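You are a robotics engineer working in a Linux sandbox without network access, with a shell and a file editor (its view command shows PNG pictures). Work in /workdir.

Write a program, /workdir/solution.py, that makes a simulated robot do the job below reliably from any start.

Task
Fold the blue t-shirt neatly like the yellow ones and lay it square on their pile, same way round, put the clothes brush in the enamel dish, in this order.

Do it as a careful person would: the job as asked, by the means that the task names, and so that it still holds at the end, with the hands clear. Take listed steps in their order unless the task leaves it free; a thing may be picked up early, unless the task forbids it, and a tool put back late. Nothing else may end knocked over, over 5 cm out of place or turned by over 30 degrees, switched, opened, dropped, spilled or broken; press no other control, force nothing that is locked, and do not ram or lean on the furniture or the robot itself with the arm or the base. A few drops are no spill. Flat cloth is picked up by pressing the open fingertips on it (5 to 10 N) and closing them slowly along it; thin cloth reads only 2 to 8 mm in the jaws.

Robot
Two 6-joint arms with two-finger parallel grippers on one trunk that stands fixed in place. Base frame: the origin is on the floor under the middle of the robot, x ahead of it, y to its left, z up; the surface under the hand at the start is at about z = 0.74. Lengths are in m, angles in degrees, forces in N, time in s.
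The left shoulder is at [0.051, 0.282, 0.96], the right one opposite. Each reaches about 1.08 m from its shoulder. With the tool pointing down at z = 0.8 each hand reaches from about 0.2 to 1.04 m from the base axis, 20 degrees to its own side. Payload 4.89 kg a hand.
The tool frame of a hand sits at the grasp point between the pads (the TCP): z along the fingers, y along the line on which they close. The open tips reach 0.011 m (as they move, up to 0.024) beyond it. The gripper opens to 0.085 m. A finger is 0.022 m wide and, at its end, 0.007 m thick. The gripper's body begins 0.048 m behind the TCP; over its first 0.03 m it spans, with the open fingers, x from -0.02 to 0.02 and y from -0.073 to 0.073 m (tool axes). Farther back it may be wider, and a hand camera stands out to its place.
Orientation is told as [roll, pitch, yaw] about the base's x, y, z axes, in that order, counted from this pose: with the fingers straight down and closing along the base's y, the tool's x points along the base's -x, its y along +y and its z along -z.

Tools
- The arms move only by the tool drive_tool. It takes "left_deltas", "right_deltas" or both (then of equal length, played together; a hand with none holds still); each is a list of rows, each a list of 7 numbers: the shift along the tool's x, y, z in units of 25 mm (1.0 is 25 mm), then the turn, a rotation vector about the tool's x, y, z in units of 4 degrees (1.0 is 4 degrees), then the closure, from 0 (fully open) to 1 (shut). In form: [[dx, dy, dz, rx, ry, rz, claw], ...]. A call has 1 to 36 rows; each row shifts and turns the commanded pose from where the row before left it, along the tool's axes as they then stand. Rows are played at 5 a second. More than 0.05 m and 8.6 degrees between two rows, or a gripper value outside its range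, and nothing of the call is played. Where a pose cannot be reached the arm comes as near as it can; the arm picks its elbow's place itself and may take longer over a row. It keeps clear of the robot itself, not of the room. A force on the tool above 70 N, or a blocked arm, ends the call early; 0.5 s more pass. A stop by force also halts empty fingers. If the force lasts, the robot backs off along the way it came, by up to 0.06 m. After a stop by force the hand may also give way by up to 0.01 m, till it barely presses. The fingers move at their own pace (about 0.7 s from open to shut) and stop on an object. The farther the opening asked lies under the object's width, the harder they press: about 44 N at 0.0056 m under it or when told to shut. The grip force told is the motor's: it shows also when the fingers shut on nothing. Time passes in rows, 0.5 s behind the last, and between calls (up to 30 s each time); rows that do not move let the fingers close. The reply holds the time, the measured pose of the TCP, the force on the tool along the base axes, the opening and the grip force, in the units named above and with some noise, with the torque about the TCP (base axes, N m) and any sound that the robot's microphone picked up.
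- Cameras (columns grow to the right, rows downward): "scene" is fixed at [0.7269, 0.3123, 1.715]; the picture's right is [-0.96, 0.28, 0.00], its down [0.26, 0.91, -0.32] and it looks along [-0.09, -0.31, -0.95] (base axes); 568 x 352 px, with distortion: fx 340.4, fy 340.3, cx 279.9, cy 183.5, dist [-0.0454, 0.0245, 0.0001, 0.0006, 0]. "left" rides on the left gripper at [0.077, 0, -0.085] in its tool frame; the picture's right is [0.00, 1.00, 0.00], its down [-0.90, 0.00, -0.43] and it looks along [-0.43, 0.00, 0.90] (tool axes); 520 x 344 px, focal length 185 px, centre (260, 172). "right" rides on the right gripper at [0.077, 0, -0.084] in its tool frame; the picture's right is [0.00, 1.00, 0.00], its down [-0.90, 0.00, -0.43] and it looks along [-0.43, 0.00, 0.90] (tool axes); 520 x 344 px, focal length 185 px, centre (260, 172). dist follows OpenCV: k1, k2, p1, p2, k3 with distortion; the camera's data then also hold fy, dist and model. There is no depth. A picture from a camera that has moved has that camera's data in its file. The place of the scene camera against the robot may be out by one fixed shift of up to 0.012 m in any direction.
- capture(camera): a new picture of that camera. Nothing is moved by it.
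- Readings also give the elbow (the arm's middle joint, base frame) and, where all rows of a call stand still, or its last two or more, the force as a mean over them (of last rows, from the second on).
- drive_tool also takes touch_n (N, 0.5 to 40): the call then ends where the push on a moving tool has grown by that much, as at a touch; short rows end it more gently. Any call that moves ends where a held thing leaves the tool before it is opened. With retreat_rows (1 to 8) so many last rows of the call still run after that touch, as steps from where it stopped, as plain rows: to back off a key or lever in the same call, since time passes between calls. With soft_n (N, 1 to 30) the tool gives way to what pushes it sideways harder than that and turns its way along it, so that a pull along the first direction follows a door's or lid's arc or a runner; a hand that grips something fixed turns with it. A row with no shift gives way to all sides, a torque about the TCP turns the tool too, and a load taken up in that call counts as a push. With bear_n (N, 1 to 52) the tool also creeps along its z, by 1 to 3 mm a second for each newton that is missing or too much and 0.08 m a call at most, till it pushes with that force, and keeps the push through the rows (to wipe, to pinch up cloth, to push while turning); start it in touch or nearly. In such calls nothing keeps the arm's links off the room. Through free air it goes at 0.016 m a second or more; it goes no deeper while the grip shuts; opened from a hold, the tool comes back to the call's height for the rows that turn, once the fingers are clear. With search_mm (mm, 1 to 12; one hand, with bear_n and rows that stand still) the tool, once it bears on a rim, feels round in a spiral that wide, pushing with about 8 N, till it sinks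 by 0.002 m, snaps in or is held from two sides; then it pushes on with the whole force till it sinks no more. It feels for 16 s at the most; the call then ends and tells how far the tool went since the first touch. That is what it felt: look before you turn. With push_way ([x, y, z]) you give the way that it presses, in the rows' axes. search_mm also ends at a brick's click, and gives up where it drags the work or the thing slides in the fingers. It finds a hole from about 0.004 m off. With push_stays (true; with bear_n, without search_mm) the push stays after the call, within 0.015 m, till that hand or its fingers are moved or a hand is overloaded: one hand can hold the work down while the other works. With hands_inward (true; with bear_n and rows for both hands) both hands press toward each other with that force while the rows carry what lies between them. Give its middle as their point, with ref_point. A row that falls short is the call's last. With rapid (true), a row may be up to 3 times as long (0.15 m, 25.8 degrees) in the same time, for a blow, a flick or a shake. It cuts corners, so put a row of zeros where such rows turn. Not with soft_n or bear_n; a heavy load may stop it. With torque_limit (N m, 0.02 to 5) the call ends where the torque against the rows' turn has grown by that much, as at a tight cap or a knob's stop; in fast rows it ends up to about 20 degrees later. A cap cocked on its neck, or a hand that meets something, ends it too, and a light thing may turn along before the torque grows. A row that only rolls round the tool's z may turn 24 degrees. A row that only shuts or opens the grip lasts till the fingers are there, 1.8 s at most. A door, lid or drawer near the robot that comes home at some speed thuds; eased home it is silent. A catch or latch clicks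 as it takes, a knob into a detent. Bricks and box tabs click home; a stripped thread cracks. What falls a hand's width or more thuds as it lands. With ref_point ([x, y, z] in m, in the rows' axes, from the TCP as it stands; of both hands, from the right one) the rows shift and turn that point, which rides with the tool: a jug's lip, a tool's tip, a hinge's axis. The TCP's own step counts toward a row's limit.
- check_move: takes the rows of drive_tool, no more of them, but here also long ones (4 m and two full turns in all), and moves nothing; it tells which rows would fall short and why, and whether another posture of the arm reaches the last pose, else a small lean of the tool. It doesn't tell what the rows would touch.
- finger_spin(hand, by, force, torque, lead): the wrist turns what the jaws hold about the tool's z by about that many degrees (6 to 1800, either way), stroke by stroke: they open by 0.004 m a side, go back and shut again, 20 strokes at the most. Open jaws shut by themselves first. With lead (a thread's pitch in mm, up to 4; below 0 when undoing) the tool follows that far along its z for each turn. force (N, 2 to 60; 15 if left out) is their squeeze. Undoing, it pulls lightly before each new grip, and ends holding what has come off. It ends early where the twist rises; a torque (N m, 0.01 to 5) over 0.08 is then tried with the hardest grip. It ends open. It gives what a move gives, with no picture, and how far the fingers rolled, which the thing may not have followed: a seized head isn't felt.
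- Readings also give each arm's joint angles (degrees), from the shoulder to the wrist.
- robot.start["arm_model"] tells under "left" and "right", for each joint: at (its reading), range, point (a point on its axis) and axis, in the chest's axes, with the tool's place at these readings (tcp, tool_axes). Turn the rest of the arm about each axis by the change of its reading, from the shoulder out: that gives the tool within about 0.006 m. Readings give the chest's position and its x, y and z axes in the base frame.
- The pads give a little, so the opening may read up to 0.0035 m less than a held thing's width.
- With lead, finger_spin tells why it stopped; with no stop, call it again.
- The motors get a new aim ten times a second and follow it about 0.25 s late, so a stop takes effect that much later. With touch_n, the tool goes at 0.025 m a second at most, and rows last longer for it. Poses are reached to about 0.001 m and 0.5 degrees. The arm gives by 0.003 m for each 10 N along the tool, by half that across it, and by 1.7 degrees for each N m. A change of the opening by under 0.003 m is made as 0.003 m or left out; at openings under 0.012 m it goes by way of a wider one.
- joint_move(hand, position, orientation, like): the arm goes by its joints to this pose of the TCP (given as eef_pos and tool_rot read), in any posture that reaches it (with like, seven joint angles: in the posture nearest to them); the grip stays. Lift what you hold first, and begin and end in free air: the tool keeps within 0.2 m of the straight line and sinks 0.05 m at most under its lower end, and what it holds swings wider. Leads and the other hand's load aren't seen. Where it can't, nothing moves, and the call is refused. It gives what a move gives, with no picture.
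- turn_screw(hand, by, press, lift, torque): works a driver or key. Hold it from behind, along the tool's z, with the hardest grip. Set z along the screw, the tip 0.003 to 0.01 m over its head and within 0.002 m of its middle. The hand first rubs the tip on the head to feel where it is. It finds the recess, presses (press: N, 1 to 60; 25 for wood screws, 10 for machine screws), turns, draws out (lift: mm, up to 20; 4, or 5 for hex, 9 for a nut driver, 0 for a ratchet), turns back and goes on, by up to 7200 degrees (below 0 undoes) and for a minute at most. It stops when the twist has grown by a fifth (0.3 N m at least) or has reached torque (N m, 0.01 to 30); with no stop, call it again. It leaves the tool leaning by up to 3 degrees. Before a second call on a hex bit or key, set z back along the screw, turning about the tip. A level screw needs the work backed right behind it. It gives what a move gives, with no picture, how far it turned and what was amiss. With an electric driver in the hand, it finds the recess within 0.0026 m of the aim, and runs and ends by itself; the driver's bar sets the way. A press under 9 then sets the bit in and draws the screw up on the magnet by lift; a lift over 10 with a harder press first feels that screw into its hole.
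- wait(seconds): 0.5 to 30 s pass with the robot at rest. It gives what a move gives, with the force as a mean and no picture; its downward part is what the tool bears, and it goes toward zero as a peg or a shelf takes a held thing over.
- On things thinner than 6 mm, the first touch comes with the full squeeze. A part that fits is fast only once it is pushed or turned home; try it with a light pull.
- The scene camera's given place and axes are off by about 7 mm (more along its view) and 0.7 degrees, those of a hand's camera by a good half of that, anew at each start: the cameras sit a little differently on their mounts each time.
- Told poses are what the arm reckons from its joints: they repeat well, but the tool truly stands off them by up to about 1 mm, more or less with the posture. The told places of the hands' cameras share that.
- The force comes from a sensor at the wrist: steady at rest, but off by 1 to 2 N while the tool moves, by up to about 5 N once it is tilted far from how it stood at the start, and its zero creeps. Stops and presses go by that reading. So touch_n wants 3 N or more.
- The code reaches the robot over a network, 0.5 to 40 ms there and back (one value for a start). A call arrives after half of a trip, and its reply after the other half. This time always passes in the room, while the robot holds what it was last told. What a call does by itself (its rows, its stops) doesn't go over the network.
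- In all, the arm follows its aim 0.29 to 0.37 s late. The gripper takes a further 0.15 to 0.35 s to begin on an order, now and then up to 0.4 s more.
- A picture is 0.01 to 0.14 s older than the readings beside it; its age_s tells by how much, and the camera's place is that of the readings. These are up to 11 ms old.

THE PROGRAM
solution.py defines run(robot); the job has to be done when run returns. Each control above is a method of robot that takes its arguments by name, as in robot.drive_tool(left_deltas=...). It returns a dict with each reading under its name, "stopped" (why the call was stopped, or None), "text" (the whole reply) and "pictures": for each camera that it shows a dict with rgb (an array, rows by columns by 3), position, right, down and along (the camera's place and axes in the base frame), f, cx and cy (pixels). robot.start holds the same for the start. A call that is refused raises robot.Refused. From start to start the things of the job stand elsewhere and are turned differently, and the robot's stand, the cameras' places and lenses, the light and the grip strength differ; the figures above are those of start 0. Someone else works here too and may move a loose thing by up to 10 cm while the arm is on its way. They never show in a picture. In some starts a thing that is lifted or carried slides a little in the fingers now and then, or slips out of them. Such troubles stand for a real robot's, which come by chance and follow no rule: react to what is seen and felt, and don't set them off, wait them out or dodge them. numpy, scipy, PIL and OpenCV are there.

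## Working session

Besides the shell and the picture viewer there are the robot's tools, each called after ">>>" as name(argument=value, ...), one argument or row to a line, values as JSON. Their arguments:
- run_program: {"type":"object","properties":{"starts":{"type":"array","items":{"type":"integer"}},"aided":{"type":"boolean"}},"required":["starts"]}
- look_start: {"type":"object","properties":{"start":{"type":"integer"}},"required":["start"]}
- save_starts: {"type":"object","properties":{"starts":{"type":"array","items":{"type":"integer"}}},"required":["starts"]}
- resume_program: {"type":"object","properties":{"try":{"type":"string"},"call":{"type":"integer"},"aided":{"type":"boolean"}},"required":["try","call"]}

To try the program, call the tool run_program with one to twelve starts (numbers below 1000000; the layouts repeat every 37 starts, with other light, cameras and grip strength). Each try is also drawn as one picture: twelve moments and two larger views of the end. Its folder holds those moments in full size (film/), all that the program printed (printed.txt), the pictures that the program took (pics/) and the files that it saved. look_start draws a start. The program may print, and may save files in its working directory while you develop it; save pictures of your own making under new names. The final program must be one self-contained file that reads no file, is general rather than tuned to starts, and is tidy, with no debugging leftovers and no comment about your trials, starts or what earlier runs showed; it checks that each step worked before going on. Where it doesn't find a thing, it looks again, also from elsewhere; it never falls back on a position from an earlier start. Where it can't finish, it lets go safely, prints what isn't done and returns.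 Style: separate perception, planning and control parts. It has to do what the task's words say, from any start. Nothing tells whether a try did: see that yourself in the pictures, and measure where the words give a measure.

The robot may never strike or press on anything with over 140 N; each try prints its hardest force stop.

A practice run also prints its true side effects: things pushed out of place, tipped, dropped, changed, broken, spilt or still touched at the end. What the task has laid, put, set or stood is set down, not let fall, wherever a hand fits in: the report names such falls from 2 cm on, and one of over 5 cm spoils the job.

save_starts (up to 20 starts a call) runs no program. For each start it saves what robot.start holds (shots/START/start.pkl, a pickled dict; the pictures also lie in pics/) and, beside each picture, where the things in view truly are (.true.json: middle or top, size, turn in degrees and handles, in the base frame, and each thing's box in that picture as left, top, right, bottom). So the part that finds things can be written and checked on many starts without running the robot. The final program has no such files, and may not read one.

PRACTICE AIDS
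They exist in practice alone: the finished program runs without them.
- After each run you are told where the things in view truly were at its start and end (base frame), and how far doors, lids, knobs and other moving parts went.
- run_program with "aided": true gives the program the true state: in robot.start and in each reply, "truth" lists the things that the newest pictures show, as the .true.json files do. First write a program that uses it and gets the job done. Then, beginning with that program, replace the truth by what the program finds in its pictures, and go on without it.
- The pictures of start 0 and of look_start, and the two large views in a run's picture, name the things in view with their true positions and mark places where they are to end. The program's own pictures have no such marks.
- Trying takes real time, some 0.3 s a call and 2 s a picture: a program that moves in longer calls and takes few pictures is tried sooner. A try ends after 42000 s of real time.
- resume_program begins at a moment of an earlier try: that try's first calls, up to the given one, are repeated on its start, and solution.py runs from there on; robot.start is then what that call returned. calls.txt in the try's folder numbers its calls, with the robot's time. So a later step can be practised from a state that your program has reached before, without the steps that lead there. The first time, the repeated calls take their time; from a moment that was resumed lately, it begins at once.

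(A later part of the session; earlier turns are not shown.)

```bash
cd /workdir; mkdir -p dev view; python3 -c "
import pickle,json,numpy as np,cv2
ims=[]
for s in range(37):
    d=pickle.load(open(f'shots/{s}/start.pkl','rb'))
    im=d['pictures']['scene']['rgb'].copy()
    im=cv2.resize(im,(568,352))
    cv2.putText(im,str(s),(5,25),0,0.9,(255,0,0),2)
    ims.append(im)
    T={}
    for c in ('scene','left','right'):
        for t in json.load(open(f'shots/{s}/pics/000_{c}.true.json'))['things']:
            T[(t['name'],tuple(t.get('centre',t.get('top'))))]=t
    print(s,d['left_eef_pos'],d['right_eef_pos'],d['pictures']['scene']['position'])
    for t in T.values():
        print('   ',{k:v for k,v in t.items() if k not in('box','own_corners','tilt')})
while len(ims)%9: ims.append(np.zeros_like(ims[0]))
for k in range(0,len(ims),9):
    m=np.vstack([np.hstack(ims[k+3*r:k+3*r+3]) for r in range(3)])
    cv2.imwrite(f'view/scenes{k//9}.png',m[...,::-1])
"
```

```text
0 [0.6125, 0.2492, 1.0792] [0.5214, -0.2063, 1.0307] [0.7269 0.3123 1.715 ]
    {'name': 'blue t-shirt', 'centre': [0.776, 0.09, 0.742], 'corners': [[0.891, 0.342, 0.743], [0.545, 0.257, 0.742], [0.545, -0.076, 0.742], [0.891, -0.162, 0.743]], 'top_z': 0.748, 'lies_open': 1.0, 'neck': [0.979, 0.09, 0.742]}
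    {'name': 'clothes brush', 'centre': [0.68, 0.33, 0.755], 'size': [0.034, 0.09, 0.03], 'yaw': -124.0, 'foot_top_z': [0.74, 0.77]}
    {'name': 'enamel dish', 'top': [0.9, -0.29, 0.744], 'size': [0.126, 0.126], 'yaw': -90.0}
    {'name': 'folded yellow t-shirt', 'centre': [0.655, -0.301, 0.771], 'size': [0.189, 0.229, 0.021], 'yaw': -88.0, 'foot_top_z': [0.761, 0.782]}
    {'name': 'folded yellow t-shirt', 'centre': [0.666, -0.308, 0.75], 'size': [0.189, 0.229, 0.021], 'yaw': -91.0, 'foot_top_z': [0.738, 0.762]}
1 [0.5243, 0.3031, 0.9823] [0.6863, -0.2066, 0.9779] [ 0.6949 -0.1856  1.7524]
    {'name': 'blue t-shirt', 'centre': [0.776, 0.14, 0.742], 'corners': [[0.891, 0.392, 0.743], [0.545, 0.307, 0.742], [0.545, -0.026, 0.742], [0.891, -0.112, 0.743]], 'top_z': 0.748, 'lies_open': 1.0, 'neck': [0.979, 0.14, 0.742]}
    {'name': 'clothes brush', 'centre': [0.617, 0.409, 0.755], 'size': [0.034, 0.09, 0.03], 'yaw': -72.0, 'foot_top_z': [0.74, 0.77]}
    {'name': 'enamel dish', 'top': [0.9, -0.24, 0.744], 'size': [0.126, 0.126], 'yaw': -90.0}
    {'name': 'folded yellow t-shirt', 'centre': [0.662, -0.265, 0.771], 'size': [0.189, 0.229, 0.021], 'yaw': -84.0, 'foot_top_z': [0.761, 0.782]}
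    {'name': 'folded yellow t-shirt', 'centre': [0.675, -0.268, 0.75], 'size': [0.189, 0.229, 0.021], 'yaw': -87.0, 'foot_top_z': [0.738, 0.762]}
    {'name': 'enamel dish', 'centre': [0.9, -0.24, 0.75], 'size': [0.14, 0.14, 0.02], 'yaw': -90.0, 'foot_top_z': [0.74, 0.76]}
2 [0.5189, 0.4398, 1.0421] [0.5551, -0.0754, 1.0767] [0.8657 0.0823 1.7928]
    {'name': 'blue t-shirt', 'centre': [0.776, 0.24, 0.742], 'corners': [[0.891, 0.492, 0.743], [0.545, 0.407, 0.742], [0.545, 0.074, 0.742], [0.891, -0.012, 0.743]], 'top_z': 0.748, 'lies_open': 1.0, 'neck': [0.979, 0.24, 0.742]}
    {'name': 'clothes brush', 'centre': [0.667, 0.588, 0.755], 'size': [0.034, 0.09, 0.03], 'yaw': -170.0, 'foot_top_z': [0.74, 0.77]}
    {'name': 'enamel dish', 'top': [0.9, -0.14, 0.744], 'size': [0.126, 0.126], 'yaw': -90.0}
    {'name': 'folded yellow t-shirt', 'centre': [0.659, -0.123, 0.771], 'size': [0.189, 0.229, 0.021], 'yaw': -95.0, 'foot_top_z': [0.761, 0.782]}
    {'name': 'folded yellow t-shirt', 'centre': [0.668, -0.136, 0.75], 'size': [0.189, 0.229, 0.021], 'yaw': -98.0, 'foot_top_z': [0.738, 0.762]}
3 [0.5119, 0.4889, 1.007] [0.5533, -0.0863, 1.0385] [0.798  0.696  2.0805]
    {'name': 'blue t-shirt', 'centre': [0.776, 0.24, 0.742], 'corners': [[0.891, 0.492, 0.743], [0.545, 0.407, 0.742], [0.545, 0.074, 0.742], [0.891, -0.012, 0.743]], 'top_z': 0.748, 'lies_open': 1.0, 'neck': [0.979, 0.24, 0.742]}
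    {'name': 'clothes brush', 'centre': [0.625, 0.602, 0.755], 'size': [0.034, 0.09, 0.03], 'yaw': -161.0, 'foot_top_z': [0.74, 0.77]}
    {'name': 'enamel dish', 'top': [0.9, -0.14, 0.744], 'size': [0.126, 0.126], 'yaw': -90.0}
    {'name': 'folded yellow t-shirt', 'centre': [0.671, -0.134, 0.771], 'size': [0.189, 0.229, 0.021], 'yaw': -89.0, 'foot_top_z': [0.761, 0.782]}
    {'name': 'folded yellow t-shirt', 'centre': [0.682, -0.142, 0.75], 'size': [0.189, 0.229, 0.021], 'yaw': -92.0, 'foot_top_z': [0.738, 0.762]}
    {'name': 'peanut sweet', 'centre': [0.64, 0.775, 0.749], 'size': [0.058, 0.038, 0.018], 'yaw': -87.0, 'foot_top_z': [0.74, 0.758]}
4 [0.3781, 0.6599, 1.0346] [0.5436, -0.1359, 1.0088] [0.9147 0.3094 1.9034]
    {'name': 'blue t-shirt', 'centre': [0.826, 0.14, 0.742], 'corners': [[0.941, 0.392, 0.743], [0.595, 0.307, 0.742], [0.595, -0.026, 0.742], [0.941, -0.112, 0.743]], 'top_z': 0.748, 'lies_open': 1.0, 'neck': [1.029, 0.14, 0.742]}
    {'name': 'clothes brush', 'centre': [0.795, 0.445, 0.755], 'size': [0.034, 0.09, 0.03], 'yaw': -151.0, 'foot_top_z': [0.74, 0.77]}
    {'name': 'enamel dish', 'top': [0.95, -0.24, 0.744], 'size': [0.126, 0.126], 'yaw': -90.0}
    {'name': 'folded yellow t-shirt', 'centre': [0.712, -0.203, 0.771], 'size': [0.189, 0.229, 0.021], 'yaw': -90.0, 'foot_top_z': [0.761, 0.782]}
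    {'name': 'folded yellow t-shirt', 'centre': [0.723, -0.212, 0.75], 'size': [0.189, 0.229, 0.021], 'yaw': -93.0, 'foot_top_z': [0.738, 0.762]}
    {'name': 'peanut sweet', 'centre': [0.69, 0.675, 0.749], 'size': [0.058, 0.038, 0.018], 'yaw': -87.0, 'foot_top_z': [0.74, 0.758]}
    {'name': 'green mailer right front ear', 'centre': [0.629, 0.876, 0.741], 'handles': [[0.633, 0.858, 0.741]], 'moves': 'turns', 'axis': [-1.0, 0.0, 0.0], 'pivot': [0.627, 0.9, 0.741], 'now': -0.0, 'shut_open': [90.0, 0.0]}
5 [0.6498, 0.4319, 0.98] [0.5928, -0.1876, 0.9876] [0.5906 0.2489 1.7852]
    {'name': 'blue t-shirt', 'centre': [0.776, 0.09, 0.742], 'corners': [[0.891, 0.342, 0.743], [0.545, 0.257, 0.742], [0.545, -0.076, 0.742], [0.891, -0.162, 0.743]], 'top_z': 0.748, 'lies_open': 1.0, 'neck': [0.979, 0.09, 0.742]}
    {'name': 'clothes brush', 'centre': [0.599, 0.386, 0.755], 'size': [0.034, 0.09, 0.03], 'yaw': 178.0, 'foot_top_z': [0.74, 0.77]}
    {'name': 'enamel dish', 'top': [0.9, -0.29, 0.744], 'size': [0.126, 0.126], 'yaw': -90.0}
    {'name': 'folded yellow t-shirt', 'centre': [0.669, -0.281, 0.771], 'size': [0.189, 0.229, 0.021], 'yaw': -89.0, 'foot_top_z': [0.761, 0.782]}
    {'name': 'folded yellow t-shirt', 'centre': [0.68, -0.289, 0.75], 'size': [0.189, 0.229, 0.021], 'yaw': -92.0, 'foot_top_z': [0.738, 0.762]}
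    {'name': 'peanut sweet', 'centre': [0.64, 0.625, 0.749], 'size': [0.058, 0.038, 0.018], 'yaw': -87.0, 'foot_top_z': [0.74, 0.758]}
    {'name': 'coconut bar', 'centre': [0.76, 0.625, 0.749], 'size': [0.068, 0.034, 0.018], 'yaw': -87.0, 'foot_top_z': [0.74, 0.758]}
    {'name': 'green mailer right inner wall', 'centre': [0.661, 0.753, 0.741], 'handles': [[0.661, 0.733, 0.741]], 'moves': 'turns', 'axis': [-1.0, 0.0, 0.0], 'pivot': [0.661, 0.782, 0.741], 'now': 0.0, 'shut_open': [90.0, 0.0]}
    {'name': 'enamel dish', 'centre': [0.9, -0.29, 0.75], 'size': [0.14, 0.14, 0.02], 'yaw': -90.0, 'foot_top_z': [0.74, 0.76]}
    {'name': 'green mailer right wall top', 'centre': [0.661, 0.785, 0.741], 'moves': 'turns', 'axis': [-1.0, 0.0, 0.0], 'pivot': [0.661, 0.789, 0.741], 'now': 0.0, 'shut_open': [90.0, 0.0]}
6 [0.6374, 0.3838, 1.0155] [0.5335, -0.1712, 1.0097] [0.9482 0.0459 1.7392]
    {'name': 'blue t-shirt', 'centre': [0.776, 0.09, 0.742], 'corners': [[0.891, 0.342, 0.743], [0.545, 0.257, 0.742], [0.545, -0.076, 0.742], [0.891, -0.162, 0.743]], 'top_z': 0.748, 'lies_open': 1.0, 'neck': [0.979, 0.09, 0.742]}
    {'name': 'clothes brush', 'centre': [0.693, 0.279, 0.755], 'size': [0.034, 0.09, 0.03], 'yaw': -90.0, 'foot_top_z': [0.74, 0.77]}
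    {'name': 'enamel dish', 'top': [0.9, -0.29, 0.744], 'size': [0.126, 0.126], 'yaw': -90.0}
    {'name': 'folded yellow t-shirt', 'centre': [0.658, -0.235, 0.771], 'size': [0.189, 0.229, 0.021], 'yaw': -95.0, 'foot_top_z': [0.761, 0.782]}
    {'name': 'folded yellow t-shirt', 'centre': [0.667, -0.248, 0.75], 'size': [0.189, 0.229, 0.021], 'yaw': -97.0, 'foot_top_z': [0.738, 0.762]}
    {'name': 'peanut sweet', 'centre': [0.64, 0.625, 0.749], 'size': [0.058, 0.038, 0.018], 'yaw': -87.0, 'foot_top_z': [0.74, 0.758]}
    {'name': 'coconut bar', 'centre': [0.76, 0.625, 0.749], 'size': [0.068, 0.034, 0.018], 'yaw': -87.0, 'foot_top_z': [0.74, 0.758]}
7 [0.6807, 0.3273, 1.041] [0.6033, -0.1178, 0.9762] [ 0.7349 -0.079   1.7707]
    {'name': 'blue t-shirt', 'centre': [0.776, 0.14, 0.742], 'corners': [[0.891, 0.392, 0.743], [0.545, 0.307, 0.742], [0.545, -0.026, 0.742], [0.891, -0.112, 0.743]], 'top_z': 0.748, 'lies_open': 1.0, 'neck': [0.979, 0.14, 0.742]}
    {'name': 'clothes brush', 'centre': [0.76, 0.434, 0.755], 'size': [0.034, 0.09, 0.03], 'yaw': 30.0, 'foot_top_z': [0.74, 0.77]}
    {'name': 'enamel dish', 'top': [0.9, -0.24, 0.744], 'size': [0.126, 0.126], 'yaw': -90.0}
    {'name': 'folded yellow t-shirt', 'centre': [0.671, -0.23, 0.771], 'size': [0.189, 0.229, 0.021], 'yaw': -86.0, 'foot_top_z': [0.761, 0.782]}
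    {'name': 'folded yellow t-shirt', 'centre': [0.684, -0.234, 0.75], 'size': [0.189, 0.229, 0.021], 'yaw': -88.0, 'foot_top_z': [0.738, 0.762]}
    {'name': 'enamel dish', 'centre': [0.9, -0.24, 0.75], 'size': [0.14, 0.14, 0.02], 'yaw': -90.0, 'foot_top_z': [0.74, 0.76]}
8 [0.6021, 0.3135, 0.9803] [0.591, -0.1964, 1.0329] [0.8676 0.1481 1.7508]
    {'name': 'blue t-shirt', 'centre': [0.776, 0.14, 0.742], 'corners': [[0.891, 0.392, 0.743], [0.545, 0.307, 0.742], [0.545, -0.026, 0.742], [0.891, -0.112, 0.743]], 'top_z': 0.748, 'lies_open': 1.0, 'neck': [0.979, 0.14, 0.742]}
    {'name': 'clothes brush', 'centre': [0.675, 0.376, 0.755], 'size': [0.034, 0.09, 0.03], 'yaw': -144.0, 'foot_top_z': [0.74, 0.77]}
    {'name': 'enamel dish', 'top': [0.9, -0.24, 0.744], 'size': [0.126, 0.126], 'yaw': -90.0}
    {'name': 'folded yellow t-shirt', 'centre': [0.661, -0.239, 0.771], 'size': [0.189, 0.229, 0.021], 'yaw': -89.0, 'foot_top_z': [0.761, 0.782]}
    {'name': 'folded yellow t-shirt', 'centre': [0.671, -0.247, 0.75], 'size': [0.189, 0.229, 0.021], 'yaw': -92.0, 'foot_top_z': [0.738, 0.762]}
    {'name': 'enamel dish', 'centre': [0.9, -0.24, 0.75], 'size': [0.14, 0.14, 0.02], 'yaw': -90.0, 'foot_top_z': [0.74, 0.76]}
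    {'name': 'peanut sweet', 'centre': [0.64, 0.675, 0.749], 'size': [0.058, 0.038, 0.018], 'yaw': -87.0, 'foot_top_z': [0.74, 0.758]}
9 [0.5374, 0.3019, 1.004] [0.549, -0.1132, 1.0394] [0.8558 0.1427 1.7685]
    {'name': 'blue t-shirt', 'centre': [0.776, 0.14, 0.742], 'corners': [[0.891, 0.392, 0.743], [0.545, 0.307, 0.742], [0.545, -0.026, 0.742], [0.891, -0.112, 0.743]], 'top_z': 0.748, 'lies_open': 1.0, 'neck': [0.979, 0.14, 0.742]}
    {'name': 'clothes brush', 'centre': [0.775, 0.444, 0.755], 'size': [0.034, 0.09, 0.03], 'yaw': -87.0, 'foot_top_z': [0.74, 0.77]}
    {'name': 'enamel dish', 'top': [0.9, -0.24, 0.744], 'size': [0.126, 0.126], 'yaw': -90.0}
    {'name': 'folded yellow t-shirt', 'centre': [0.664, -0.226, 0.771], 'size': [0.189, 0.229, 0.021], 'yaw': -84.0, 'foot_top_z': [0.761, 0.782]}
    {'name': 'folded yellow t-shirt', 'centre': [0.678, -0.229, 0.75], 'size': [0.189, 0.229, 0.021], 'yaw': -87.0, 'foot_top_z': [0.738, 0.762]}
10 [0.5878, 0.4104, 1.0751] [0.5326, -0.1752, 0.9862] [0.9301 0.1665 1.7305]
    {'name': 'blue t-shirt', 'centre': [0.776, 0.14, 0.742], 'corners': [[0.891, 0.392, 0.743], [0.545, 0.307, 0.742], [0.545, -0.026, 0.742], [0.891, -0.112, 0.743]], 'top_z': 0.748, 'lies_open': 1.0, 'neck': [0.979, 0.14, 0.742]}
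    {'name': 'clothes brush', 'centre': [0.695, 0.374, 0.755], 'size': [0.034, 0.09, 0.03], 'yaw': -46.0, 'foot_top_z': [0.74, 0.77]}
    {'name': 'enamel dish', 'top': [0.9, -0.24, 0.744], 'size': [0.126, 0.126], 'yaw': -90.0}
    {'name': 'folded yellow t-shirt', 'centre': [0.667, -0.25, 0.771], 'size': [0.189, 0.229, 0.021], 'yaw': -96.0, 'foot_top_z': [0.761, 0.782]}
    {'name': 'folded yellow t-shirt', 'centre': [0.676, -0.264, 0.75], 'size': [0.189, 0.229, 0.021], 'yaw': -99.0, 'foot_top_z': [0.738, 0.762]}
    {'name': 'peanut sweet', 'centre': [0.64, 0.675, 0.749], 'size': [0.058, 0.038, 0.018], 'yaw': -87.0, 'foot_top_z': [0.74, 0.758]}
    {'name': 'enamel dish', 'centre': [0.9, -0.24, 0.75], 'size': [0.14, 0.14, 0.02], 'yaw': -90.0, 'foot_top_z': [0.74, 0.76]}
11 [0.634, 0.4996, 1.0103] [0.5543, -0.0824, 0.9864] [0.7514 0.0541 1.8109]
    {'name': 'blue t-shirt', 'centre': [0.776, 0.14, 0.742], 'corners': [[0.891, 0.392, 0.743], [0.545, 0.307, 0.742], [0.545, -0.026, 0.742], [0.891, -0.112, 0.743]], 'top_z': 0.748, 'lies_open': 1.0, 'neck': [0.979, 0.14, 0.742]}
    {'name': 'clothes brush', 'centre': [0.657, 0.487, 0.755], 'size': [0.034, 0.09, 0.03], 'yaw': 100.0, 'foot_top_z': [0.74, 0.77]}
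    {'name': 'enamel dish', 'top': [0.9, -0.24, 0.744], 'size': [0.126, 0.126], 'yaw': -90.0}
    {'name': 'folded yellow t-shirt', 'centre': [0.666, -0.218, 0.771], 'size': [0.189, 0.229, 0.021], 'yaw': -82.0, 'foot_top_z': [0.761, 0.782]}
    {'name': 'folded yellow t-shirt', 'centre': [0.68, -0.22, 0.75], 'size': [0.189, 0.229, 0.021], 'yaw': -85.0, 'foot_top_z': [0.738, 0.762]}
    {'name': 'peanut sweet', 'centre': [0.64, 0.675, 0.749], 'size': [0.058, 0.038, 0.018], 'yaw': -87.0, 'foot_top_z': [0.74, 0.758]}
    {'name': 'coconut bar', 'centre': [0.76, 0.675, 0.749], 'size': [0.068, 0.034, 0.018], 'yaw': -87.0, 'foot_top_z': [0.74, 0.758]}
    {'name': 'green mailer right inner wall', 'centre': [0.661, 0.803, 0.741], 'handles': [[0.661, 0.783, 0.741]], 'moves': 'turns', 'axis': [-1.0, 0.0, 0.0], 'pivot': [0.661, 0.832, 0.741], 'now': 0.0, 'shut_open': [90.0, 0.0]}
    {'name': 'green mailer right wall top', 'centre': [0.661, 0.835, 0.741], 'moves': 'turns', 'axis': [-1.0, 0.0, 0.0], 'pivot': [0.661, 0.839, 0.741], 'now': 0.0, 'shut_open': [90.0, 0.0]}
12 [0.5034, 0.2464, 1.0484] [0.6343, -0.2158, 1.0284] [ 0.5723 -0.1523  1.77  ]
    {'name': 'blue t-shirt', 'centre': [0.776, 0.09, 0.742], 'corners': [[0.891, 0.342, 0.743], [0.545, 0.257, 0.742], [0.545, -0.076, 0.742], [0.891, -0.162, 0.743]], 'top_z': 0.748, 'lies_open': 1.0, 'neck': [0.979, 0.09, 0.742]}
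    {'name': 'clothes brush', 'centre': [0.61, 0.324, 0.755], 'size': [0.034, 0.09, 0.03], 'yaw': -70.0, 'foot_top_z': [0.74, 0.77]}
    {'name': 'enamel dish', 'top': [0.9, -0.29, 0.744], 'size': [0.126, 0.126], 'yaw': -90.0}
    {'name': 'folded yellow t-shirt', 'centre': [0.649, -0.225, 0.771], 'size': [0.189, 0.229, 0.021], 'yaw': -87.0, 'foot_top_z': [0.761, 0.782]}
    {'name': 'folded yellow t-shirt', 'centre': [0.661, -0.231, 0.75], 'size': [0.189, 0.229, 0.021], 'yaw': -89.0, 'foot_top_z': [0.738, 0.762]}
    {'name': 'enamel dish', 'centre': [0.9, -0.29, 0.75], 'size': [0.14, 0.14, 0.02], 'yaw': -90.0, 'foot_top_z': [0.74, 0.76]}
13 [0.5982, 0.3648, 1.0501] [0.5441, -0.1329, 1.061] [0.8772 0.1178 1.731 ]
    {'name': 'blue t-shirt', 'centre': [0.776, 0.19, 0.742], 'corners': [[0.891, 0.442, 0.743], [0.545, 0.357, 0.742], [0.545, 0.024, 0.742], [0.891, -0.062, 0.743]], 'top_z': 0.748, 'lies_open': 1.0, 'neck': [0.979, 0.19, 0.742]}
    {'name': 'clothes brush', 'centre': [0.686, 0.395, 0.755], 'size': [0.034, 0.09, 0.03], 'yaw': -106.0, 'foot_top_z': [0.74, 0.77]}
    {'name': 'enamel dish', 'top': [0.9, -0.19, 0.744], 'size': [0.126, 0.126], 'yaw': -90.0}
    {'name': 'folded yellow t-shirt', 'centre': [0.658, -0.185, 0.771], 'size': [0.189, 0.229, 0.021], 'yaw': -94.0, 'foot_top_z': [0.761, 0.782]}
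    {'name': 'folded yellow t-shirt', 'centre': [0.667, -0.198, 0.75], 'size': [0.189, 0.229, 0.021], 'yaw': -97.0, 'foot_top_z': [0.738, 0.762]}
14 [0.6366, 0.3671, 0.9946] [0.6073, -0.1779, 1.0333] [1.0592 0.0638 1.7244]
    {'name': 'blue t-shirt', 'centre': [0.776, 0.09, 0.742], 'corners': [[0.891, 0.342, 0.743], [0.545, 0.257, 0.742], [0.545, -0.076, 0.742], [0.891, -0.162, 0.743]], 'top_z': 0.748, 'lies_open': 1.0, 'neck': [0.979, 0.09, 0.742]}
< truncated lines 109-175 >
....189, 0.229, 0.021], 'yaw': -88.0, 'foot_top_z': [0.761, 0.782]}
    {'name': 'folded yellow t-shirt', 'centre': [0.679, -0.249, 0.75], 'size': [0.189, 0.229, 0.021], 'yaw': -91.0, 'foot_top_z': [0.738, 0.762]}
    {'name': 'peanut sweet', 'centre': [0.64, 0.625, 0.749], 'size': [0.058, 0.038, 0.018], 'yaw': -87.0, 'foot_top_z': [0.74, 0.758]}
    {'name': 'coconut bar', 'centre': [0.76, 0.625, 0.749], 'size': [0.068, 0.034, 0.018], 'yaw': -87.0, 'foot_top_z': [0.74, 0.758]}
23 [0.6567, 0.2765, 1.0048] [0.6294, -0.1967, 1.027] [1.0086 0.077  1.7092]
    {'name': 'blue t-shirt', 'centre': [0.776, 0.09, 0.742], 'corners': [[0.891, 0.342, 0.743], [0.545, 0.257, 0.742], [0.545, -0.076, 0.742], [0.891, -0.162, 0.743]], 'top_z': 0.748, 'lies_open': 1.0, 'neck': [0.979, 0.09, 0.742]}
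    {'name': 'clothes brush', 'centre': [0.628, 0.311, 0.755], 'size': [0.034, 0.09, 0.03], 'yaw': -88.0, 'foot_top_z': [0.74, 0.77]}
    {'name': 'enamel dish', 'top': [0.9, -0.29, 0.744], 'size': [0.126, 0.126], 'yaw': -90.0}
    {'name': 'folded yellow t-shirt', 'centre': [0.664, -0.268, 0.771], 'size': [0.189, 0.229, 0.021], 'yaw': -91.0, 'foot_top_z': [0.761, 0.782]}
    {'name': 'folded yellow t-shirt', 'centre': [0.675, -0.278, 0.75], 'size': [0.189, 0.229, 0.021], 'yaw': -93.0, 'foot_top_z': [0.738, 0.762]}
    {'name': 'enamel dish', 'centre': [0.9, -0.29, 0.75], 'size': [0.14, 0.14, 0.02], 'yaw': -90.0, 'foot_top_z': [0.74, 0.76]}
    {'name': 'peanut sweet', 'centre': [0.64, 0.625, 0.749], 'size': [0.058, 0.038, 0.018], 'yaw': -87.0, 'foot_top_z': [0.74, 0.758]}
    {'name': 'coconut bar', 'centre': [0.76, 0.625, 0.749], 'size': [0.068, 0.034, 0.018], 'yaw': -87.0, 'foot_top_z': [0.74, 0.758]}
24 [0.615, 0.3376, 1.0136] [0.5879, -0.132, 1.0212] [1.0198 0.103  1.7409]
    {'name': 'blue t-shirt', 'centre': [0.826, 0.14, 0.742], 'corners': [[0.941, 0.392, 0.743], [0.595, 0.307, 0.742], [0.595, -0.026, 0.742], [0.941, -0.112, 0.743]], 'top_z': 0.748, 'lies_open': 1.0, 'neck': [1.029, 0.14, 0.742]}
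    {'name': 'clothes brush', 'centre': [0.741, 0.411, 0.755], 'size': [0.034, 0.09, 0.03], 'yaw': -129.0, 'foot_top_z': [0.74, 0.77]}
    {'name': 'enamel dish', 'top': [0.95, -0.24, 0.744], 'size': [0.126, 0.126], 'yaw': -90.0}
    {'name': 'folded yellow t-shirt', 'centre': [0.709, -0.266, 0.771], 'size': [0.189, 0.229, 0.021], 'yaw': -89.0, 'foot_top_z': [0.761, 0.782]}
    {'name': 'folded yellow t-shirt', 'centre': [0.72, -0.274, 0.75], 'size': [0.189, 0.229, 0.021], 'yaw': -92.0, 'foot_top_z': [0.738, 0.762]}
    {'name': 'peanut sweet', 'centre': [0.69, 0.675, 0.749], 'size': [0.058, 0.038, 0.018], 'yaw': -87.0, 'foot_top_z': [0.74, 0.758]}
25 [0.5437, 0.4376, 1.0513] [0.6395, -0.1198, 0.9801] [0.9197 0.1144 1.7245]
    {'name': 'blue t-shirt', 'centre': [0.776, 0.24, 0.742], 'corners': [[0.891, 0.492, 0.743], [0.545, 0.407, 0.742], [0.545, 0.074, 0.742], [0.891, -0.012, 0.743]], 'top_z': 0.748, 'lies_open': 1.0, 'neck': [0.979, 0.24, 0.742]}
    {'name': 'clothes brush', 'centre': [0.721, 0.464, 0.755], 'size': [0.034, 0.09, 0.03], 'yaw': -85.0, 'foot_top_z': [0.74, 0.77]}
    {'name': 'enamel dish', 'top': [0.9, -0.14, 0.744], 'size': [0.126, 0.126], 'yaw': -90.0}
    {'name': 'folded yellow t-shirt', 'centre': [0.662, -0.111, 0.771], 'size': [0.189, 0.229, 0.021], 'yaw': -88.0, 'foot_top_z': [0.761, 0.782]}
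    {'name': 'folded yellow t-shirt', 'centre': [0.673, -0.118, 0.75], 'size': [0.189, 0.229, 0.021], 'yaw': -90.0, 'foot_top_z': [0.738, 0.762]}
    {'name': 'enamel dish', 'centre': [0.9, -0.14, 0.75], 'size': [0.14, 0.14, 0.02], 'yaw': -90.0, 'foot_top_z': [0.74, 0.76]}
26 [0.569, 0.2704, 1.0065] [0.5475, -0.1207, 1.0223] [0.8227 0.1092 1.7664]
    {'name': 'blue t-shirt', 'centre': [0.826, 0.14, 0.742], 'corners': [[0.941, 0.392, 0.743], [0.595, 0.307, 0.742], [0.595, -0.026, 0.742], [0.941, -0.112, 0.743]], 'top_z': 0.748, 'lies_open': 1.0, 'neck': [1.029, 0.14, 0.742]}
    {'name': 'clothes brush', 'centre': [0.789, 0.396, 0.755], 'size': [0.034, 0.09, 0.03], 'yaw': -58.0, 'foot_top_z': [0.74, 0.77]}
    {'name': 'enamel dish', 'top': [0.95, -0.24, 0.744], 'size': [0.126, 0.126], 'yaw': -90.0}
    {'name': 'folded yellow t-shirt', 'centre': [0.712, -0.24, 0.771], 'size': [0.189, 0.229, 0.021], 'yaw': -87.0, 'foot_top_z': [0.761, 0.782]}
    {'name': 'folded yellow t-shirt', 'centre': [0.725, -0.246, 0.75], 'size': [0.189, 0.229, 0.021], 'yaw': -89.0, 'foot_top_z': [0.738, 0.762]}
27 [0.5472, 0.2905, 1.0781] [0.583, -0.2178, 1.0062] [0.8405 0.0352 1.7514]
    {'name': 'blue t-shirt', 'centre': [0.776, 0.14, 0.742], 'corners': [[0.891, 0.392, 0.743], [0.545, 0.307, 0.742], [0.545, -0.026, 0.742], [0.891, -0.112, 0.743]], 'top_z': 0.748, 'lies_open': 1.0, 'neck': [0.979, 0.14, 0.742]}
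    {'name': 'clothes brush', 'centre': [0.74, 0.366, 0.755], 'size': [0.034, 0.09, 0.03], 'yaw': 145.0, 'foot_top_z': [0.74, 0.77]}
    {'name': 'enamel dish', 'top': [0.9, -0.24, 0.744], 'size': [0.126, 0.126], 'yaw': -90.0}
    {'name': 'folded yellow t-shirt', 'centre': [0.663, -0.217, 0.771], 'size': [0.189, 0.229, 0.021], 'yaw': -89.0, 'foot_top_z': [0.761, 0.782]}
    {'name': 'folded yellow t-shirt', 'centre': [0.674, -0.224, 0.75], 'size': [0.189, 0.229, 0.021], 'yaw': -91.0, 'foot_top_z': [0.738, 0.762]}
    {'name': 'enamel dish', 'centre': [0.9, -0.24, 0.75], 'size': [0.14, 0.14, 0.02], 'yaw': -90.0, 'foot_top_z': [0.74, 0.76]}
28 [0.5633, 0.3907, 1.032] [0.5681, -0.1945, 1.008] [0.8938 0.098  1.7927]
    {'name': 'blue t-shirt', 'centre': [0.776, 0.14, 0.742], 'corners': [[0.891, 0.392, 0.743], [0.545, 0.307, 0.742], [0.545, -0.026, 0.742], [0.891, -0.112, 0.743]], 'top_z': 0.748, 'lies_open': 1.0, 'neck': [0.979, 0.14, 0.742]}
    {'name': 'clothes brush', 'centre': [0.696, 0.484, 0.755], 'size': [0.034, 0.09, 0.03], 'yaw': 60.0, 'foot_top_z': [0.74, 0.77]}
    {'name': 'enamel dish', 'top': [0.9, -0.24, 0.744], 'size': [0.126, 0.126], 'yaw': -90.0}
    {'name': 'folded yellow t-shirt', 'centre': [0.655, -0.222, 0.771], 'size': [0.189, 0.229, 0.021], 'yaw': -91.0, 'foot_top_z': [0.761, 0.782]}
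    {'name': 'folded yellow t-shirt', 'centre': [0.665, -0.231, 0.75], 'size': [0.189, 0.229, 0.021], 'yaw': -93.0, 'foot_top_z': [0.738, 0.762]}
    {'name': 'peanut sweet', 'centre': [0.64, 0.675, 0.749], 'size': [0.058, 0.038, 0.018], 'yaw': -87.0, 'foot_top_z': [0.74, 0.758]}
    {'name': 'enamel dish', 'centre': [0.9, -0.24, 0.75], 'size': [0.14, 0.14, 0.02], 'yaw': -90.0, 'foot_top_z': [0.74, 0.76]}
    {'name': 'coconut bar', 'centre': [0.76, 0.675, 0.749], 'size': [0.068, 0.034, 0.018], 'yaw': -87.0, 'foot_top_z': [0.74, 0.758]}
29 [0.5763, 0.4219, 0.9719] [0.5578, -0.0552, 1.0284] [1.0311 0.2573 1.7463]
    {'name': 'blue t-shirt', 'centre': [0.776, 0.24, 0.742], 'corners': [[0.891, 0.492, 0.743], [0.545, 0.407, 0.742], [0.545, 0.074, 0.742], [0.891, -0.012, 0.743]], 'top_z': 0.748, 'lies_open': 1.0, 'neck': [0.979, 0.24, 0.742]}
    {'name': 'clothes brush', 'centre': [0.649, 0.584, 0.755], 'size': [0.034, 0.09, 0.03], 'yaw': -127.0, 'foot_top_z': [0.74, 0.77]}
    {'name': 'enamel dish', 'top': [0.9, -0.14, 0.744], 'size': [0.126, 0.126], 'yaw': -90.0}
    {'name': 'folded yellow t-shirt', 'centre': [0.66, -0.096, 0.771], 'size': [0.189, 0.229, 0.021], 'yaw': -89.0, 'foot_top_z': [0.761, 0.782]}
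    {'name': 'folded yellow t-shirt', 'centre': [0.671, -0.104, 0.75], 'size': [0.189, 0.229, 0.021], 'yaw': -92.0, 'foot_top_z': [0.738, 0.762]}
    {'name': 'peanut sweet', 'centre': [0.64, 0.775, 0.749], 'size': [0.058, 0.038, 0.018], 'yaw': -87.0, 'foot_top_z': [0.74, 0.758]}
30 [0.5386, 0.4096, 1.0274] [0.5534, -0.0882, 1.0468] [0.4239 0.0574 1.7519]
    {'name': 'blue t-shirt', 'centre': [0.776, 0.14, 0.742], 'corners': [[0.891, 0.392, 0.743], [0.545, 0.307, 0.742], [0.545, -0.026, 0.742], [0.891, -0.112, 0.743]], 'top_z': 0.748, 'lies_open': 1.0, 'neck': [0.979, 0.14, 0.742]}
    {'name': 'clothes brush', 'centre': [0.683, 0.457, 0.755], 'size': [0.034, 0.09, 0.03], 'yaw': -99.0, 'foot_top_z': [0.74, 0.77]}
    {'name': 'enamel dish', 'top': [0.9, -0.24, 0.744], 'size': [0.126, 0.126], 'yaw': -90.0}
    {'name': 'folded yellow t-shirt', 'centre': [0.655, -0.195, 0.771], 'size': [0.189, 0.229, 0.021], 'yaw': -88.0, 'foot_top_z': [0.761, 0.782]}
    {'name': 'folded yellow t-shirt', 'centre': [0.666, -0.203, 0.75], 'size': [0.189, 0.229, 0.021], 'yaw': -91.0, 'foot_top_z': [0.738, 0.762]}
    {'name': 'peanut sweet', 'centre': [0.64, 0.675, 0.749], 'size': [0.058, 0.038, 0.018], 'yaw': -87.0, 'foot_top_z': [0.74, 0.758]}
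    {'name': 'coconut bar', 'centre': [0.76, 0.675, 0.749], 'size': [0.068, 0.034, 0.018], 'yaw': -87.0, 'foot_top_z': [0.74, 0.758]}
31 [0.6869, 0.3609, 1.0648] [0.5418, -0.1433, 1.0713] [ 0.8802 -0.0024  1.7571]
    {'name': 'blue t-shirt', 'centre': [0.776, 0.14, 0.742], 'corners': [[0.891, 0.392, 0.743], [0.545, 0.307, 0.742], [0.545, -0.026, 0.742], [0.891, -0.112, 0.743]], 'top_z': 0.748, 'lies_open': 1.0, 'neck': [0.979, 0.14, 0.742]}
    {'name': 'clothes brush', 'centre': [0.751, 0.411, 0.755], 'size': [0.034, 0.09, 0.03], 'yaw': 62.0, 'foot_top_z': [0.74, 0.77]}
    {'name': 'enamel dish', 'top': [0.9, -0.24, 0.744], 'size': [0.126, 0.126], 'yaw': -90.0}
    {'name': 'folded yellow t-shirt', 'centre': [0.665, -0.259, 0.771], 'size': [0.189, 0.229, 0.021], 'yaw': -97.0, 'foot_top_z': [0.761, 0.782]}
    {'name': 'folded yellow t-shirt', 'centre': [0.674, -0.274, 0.75], 'size': [0.189, 0.229, 0.021], 'yaw': -100.0, 'foot_top_z': [0.738, 0.762]}
    {'name': 'peanut sweet', 'centre': [0.64, 0.675, 0.749], 'size': [0.058, 0.038, 0.018], 'yaw': -87.0, 'foot_top_z': [0.74, 0.758]}
32 [0.5154, 0.3596, 1.0346] [0.5507, -0.1031, 1.0775] [0.9427 0.0576 1.7574]
    {'name': 'blue t-shirt', 'centre': [0.776, 0.14, 0.742], 'corners': [[0.891, 0.392, 0.743], [0.545, 0.307, 0.742], [0.545, -0.026, 0.742], [0.891, -0.112, 0.743]], 'top_z': 0.748, 'lies_open': 1.0, 'neck': [0.979, 0.14, 0.742]}
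    {'name': 'clothes brush', 'centre': [0.584, 0.425, 0.755], 'size': [0.034, 0.09, 0.03], 'yaw': 58.0, 'foot_top_z': [0.74, 0.77]}
    {'name': 'enamel dish', 'top': [0.9, -0.24, 0.744], 'size': [0.126, 0.126], 'yaw': -90.0}
    {'name': 'folded yellow t-shirt', 'centre': [0.661, -0.219, 0.771], 'size': [0.189, 0.229, 0.021], 'yaw': -90.0, 'foot_top_z': [0.761, 0.782]}
    {'name': 'folded yellow t-shirt', 'centre': [0.671, -0.227, 0.75], 'size': [0.189, 0.229, 0.021], 'yaw': -93.0, 'foot_top_z': [0.738, 0.762]}
    {'name': 'peanut sweet', 'centre': [0.64, 0.675, 0.749], 'size': [0.058, 0.038, 0.018], 'yaw': -87.0, 'foot_top_z': [0.74, 0.758]}
33 [0.5893, 0.4497, 1.0239] [0.6237, -0.157, 1.0268] [0.7555 0.1907 1.7979]
    {'name': 'blue t-shirt', 'centre': [0.776, 0.14, 0.742], 'corners': [[0.891, 0.392, 0.743], [0.545, 0.307, 0.742], [0.545, -0.026, 0.742], [0.891, -0.112, 0.743]], 'top_z': 0.748, 'lies_open': 1.0, 'neck': [0.979, 0.14, 0.742]}
    {'name': 'clothes brush', 'centre': [0.739, 0.465, 0.755], 'size': [0.034, 0.09, 0.03], 'yaw': -38.0, 'foot_top_z': [0.74, 0.77]}
    {'name': 'enamel dish', 'top': [0.9, -0.24, 0.744], 'size': [0.126, 0.126], 'yaw': -90.0}
    {'name': 'folded yellow t-shirt', 'centre': [0.67, -0.196, 0.771], 'size': [0.189, 0.229, 0.021], 'yaw': -89.0, 'foot_top_z': [0.761, 0.782]}
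    {'name': 'folded yellow t-shirt', 'centre': [0.681, -0.204, 0.75], 'size': [0.189, 0.229, 0.021], 'yaw': -92.0, 'foot_top_z': [0.738, 0.762]}
    {'name': 'peanut sweet', 'centre': [0.64, 0.675, 0.749], 'size': [0.058, 0.038, 0.018], 'yaw': -87.0, 'foot_top_z': [0.74, 0.758]}
    {'name': 'coconut bar', 'centre': [0.76, 0.675, 0.749], 'size': [0.068, 0.034, 0.018], 'yaw': -87.0, 'foot_top_z': [0.74, 0.758]}
    {'name': 'enamel dish', 'centre': [0.9, -0.24, 0.75], 'size': [0.14, 0.14, 0.02], 'yaw': -90.0, 'foot_top_z': [0.74, 0.76]}
34 [0.5982, 0.4215, 1.0658] [0.5263, -0.1926, 1.0542] [1.2333 0.2618 2.0344]
    {'name': 'blue t-shirt', 'centre': [0.826, 0.14, 0.742], 'corners': [[0.941, 0.392, 0.743], [0.595, 0.307, 0.742], [0.595, -0.026, 0.742], [0.941, -0.112, 0.743]], 'top_z': 0.748, 'lies_open': 1.0, 'neck': [1.029, 0.14, 0.742]}
    {'name': 'clothes brush', 'centre': [0.83, 0.441, 0.755], 'size': [0.034, 0.09, 0.03], 'yaw': -117.0, 'foot_top_z': [0.74, 0.77]}
    {'name': 'enamel dish', 'top': [0.95, -0.24, 0.744], 'size': [0.126, 0.126], 'yaw': -90.0}
    {'name': 'folded yellow t-shirt', 'centre': [0.707, -0.217, 0.771], 'size': [0.189, 0.229, 0.021], 'yaw': -89.0, 'foot_top_z': [0.761, 0.782]}
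    {'name': 'folded yellow t-shirt', 'centre': [0.718, -0.226, 0.75], 'size': [0.189, 0.229, 0.021], 'yaw': -92.0, 'foot_top_z': [0.738, 0.762]}
    {'name': 'peanut sweet', 'centre': [0.69, 0.675, 0.749], 'size': [0.058, 0.038, 0.018], 'yaw': -87.0, 'foot_top_z': [0.74, 0.758]}
35 [0.4928, 0.3989, 1.0023] [0.6493, -0.0812, 1.0002] [0.5962 0.039  1.8018]
    {'name': 'blue t-shirt', 'centre': [0.776, 0.19, 0.742], 'corners': [[0.891, 0.442, 0.743], [0.545, 0.357, 0.742], [0.545, 0.024, 0.742], [0.891, -0.062, 0.743]], 'top_z': 0.748, 'lies_open': 1.0, 'neck': [0.979, 0.19, 0.742]}
    {'name': 'clothes brush', 'centre': [0.597, 0.478, 0.755], 'size': [0.034, 0.09, 0.03], 'yaw': -14.0, 'foot_top_z': [0.74, 0.77]}
    {'name': 'enamel dish', 'top': [0.9, -0.19, 0.744], 'size': [0.126, 0.126], 'yaw': -90.0}
    {'name': 'folded yellow t-shirt', 'centre': [0.664, -0.177, 0.771], 'size': [0.189, 0.229, 0.021], 'yaw': -86.0, 'foot_top_z': [0.761, 0.782]}
    {'name': 'folded yellow t-shirt', 'centre': [0.678, -0.182, 0.75], 'size': [0.189, 0.229, 0.021], 'yaw': -88.0, 'foot_top_z': [0.738, 0.762]}
    {'name': 'enamel dish', 'centre': [0.9, -0.19, 0.75], 'size': [0.14, 0.14, 0.02], 'yaw': -90.0, 'foot_top_z': [0.74, 0.76]}
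    {'name': 'peanut sweet', 'centre': [0.64, 0.725, 0.749], 'size': [0.058, 0.038, 0.018], 'yaw': -87.0, 'foot_top_z': [0.74, 0.758]}
36 [0.5764, 0.2424, 0.9856] [0.6899, -0.3175, 1.0072] [ 0.6845 -0.1421  1.7413]
    {'name': 'blue t-shirt', 'centre': [0.776, 0.09, 0.742], 'corners': [[0.891, 0.342, 0.743], [0.545, 0.257, 0.742], [0.545, -0.076, 0.742], [0.891, -0.162, 0.743]], 'top_z': 0.748, 'lies_open': 1.0, 'neck': [0.979, 0.09, 0.742]}
    {'name': 'clothes brush', 'centre': [0.699, 0.289, 0.755], 'size': [0.034, 0.09, 0.03], 'yaw': -103.0, 'foot_top_z': [0.74, 0.77]}
    {'name': 'enamel dish', 'top': [0.9, -0.29, 0.744], 'size': [0.126, 0.126], 'yaw': -90.0}
    {'name': 'folded yellow t-shirt', 'centre': [0.667, -0.272, 0.771], 'size': [0.189, 0.229, 0.021], 'yaw': -90.0, 'foot_top_z': [0.761, 0.782]}
    {'name': 'folded yellow t-shirt', 'centre': [0.678, -0.281, 0.75], 'size': [0.189, 0.229, 0.021], 'yaw': -92.0, 'foot_top_z': [0.738, 0.762]}
    {'name': 'enamel dish', 'centre': [0.9, -0.29, 0.75], 'size': [0.14, 0.14, 0.02], 'yaw': -90.0, 'foot_top_z': [0.74, 0.76]}
```

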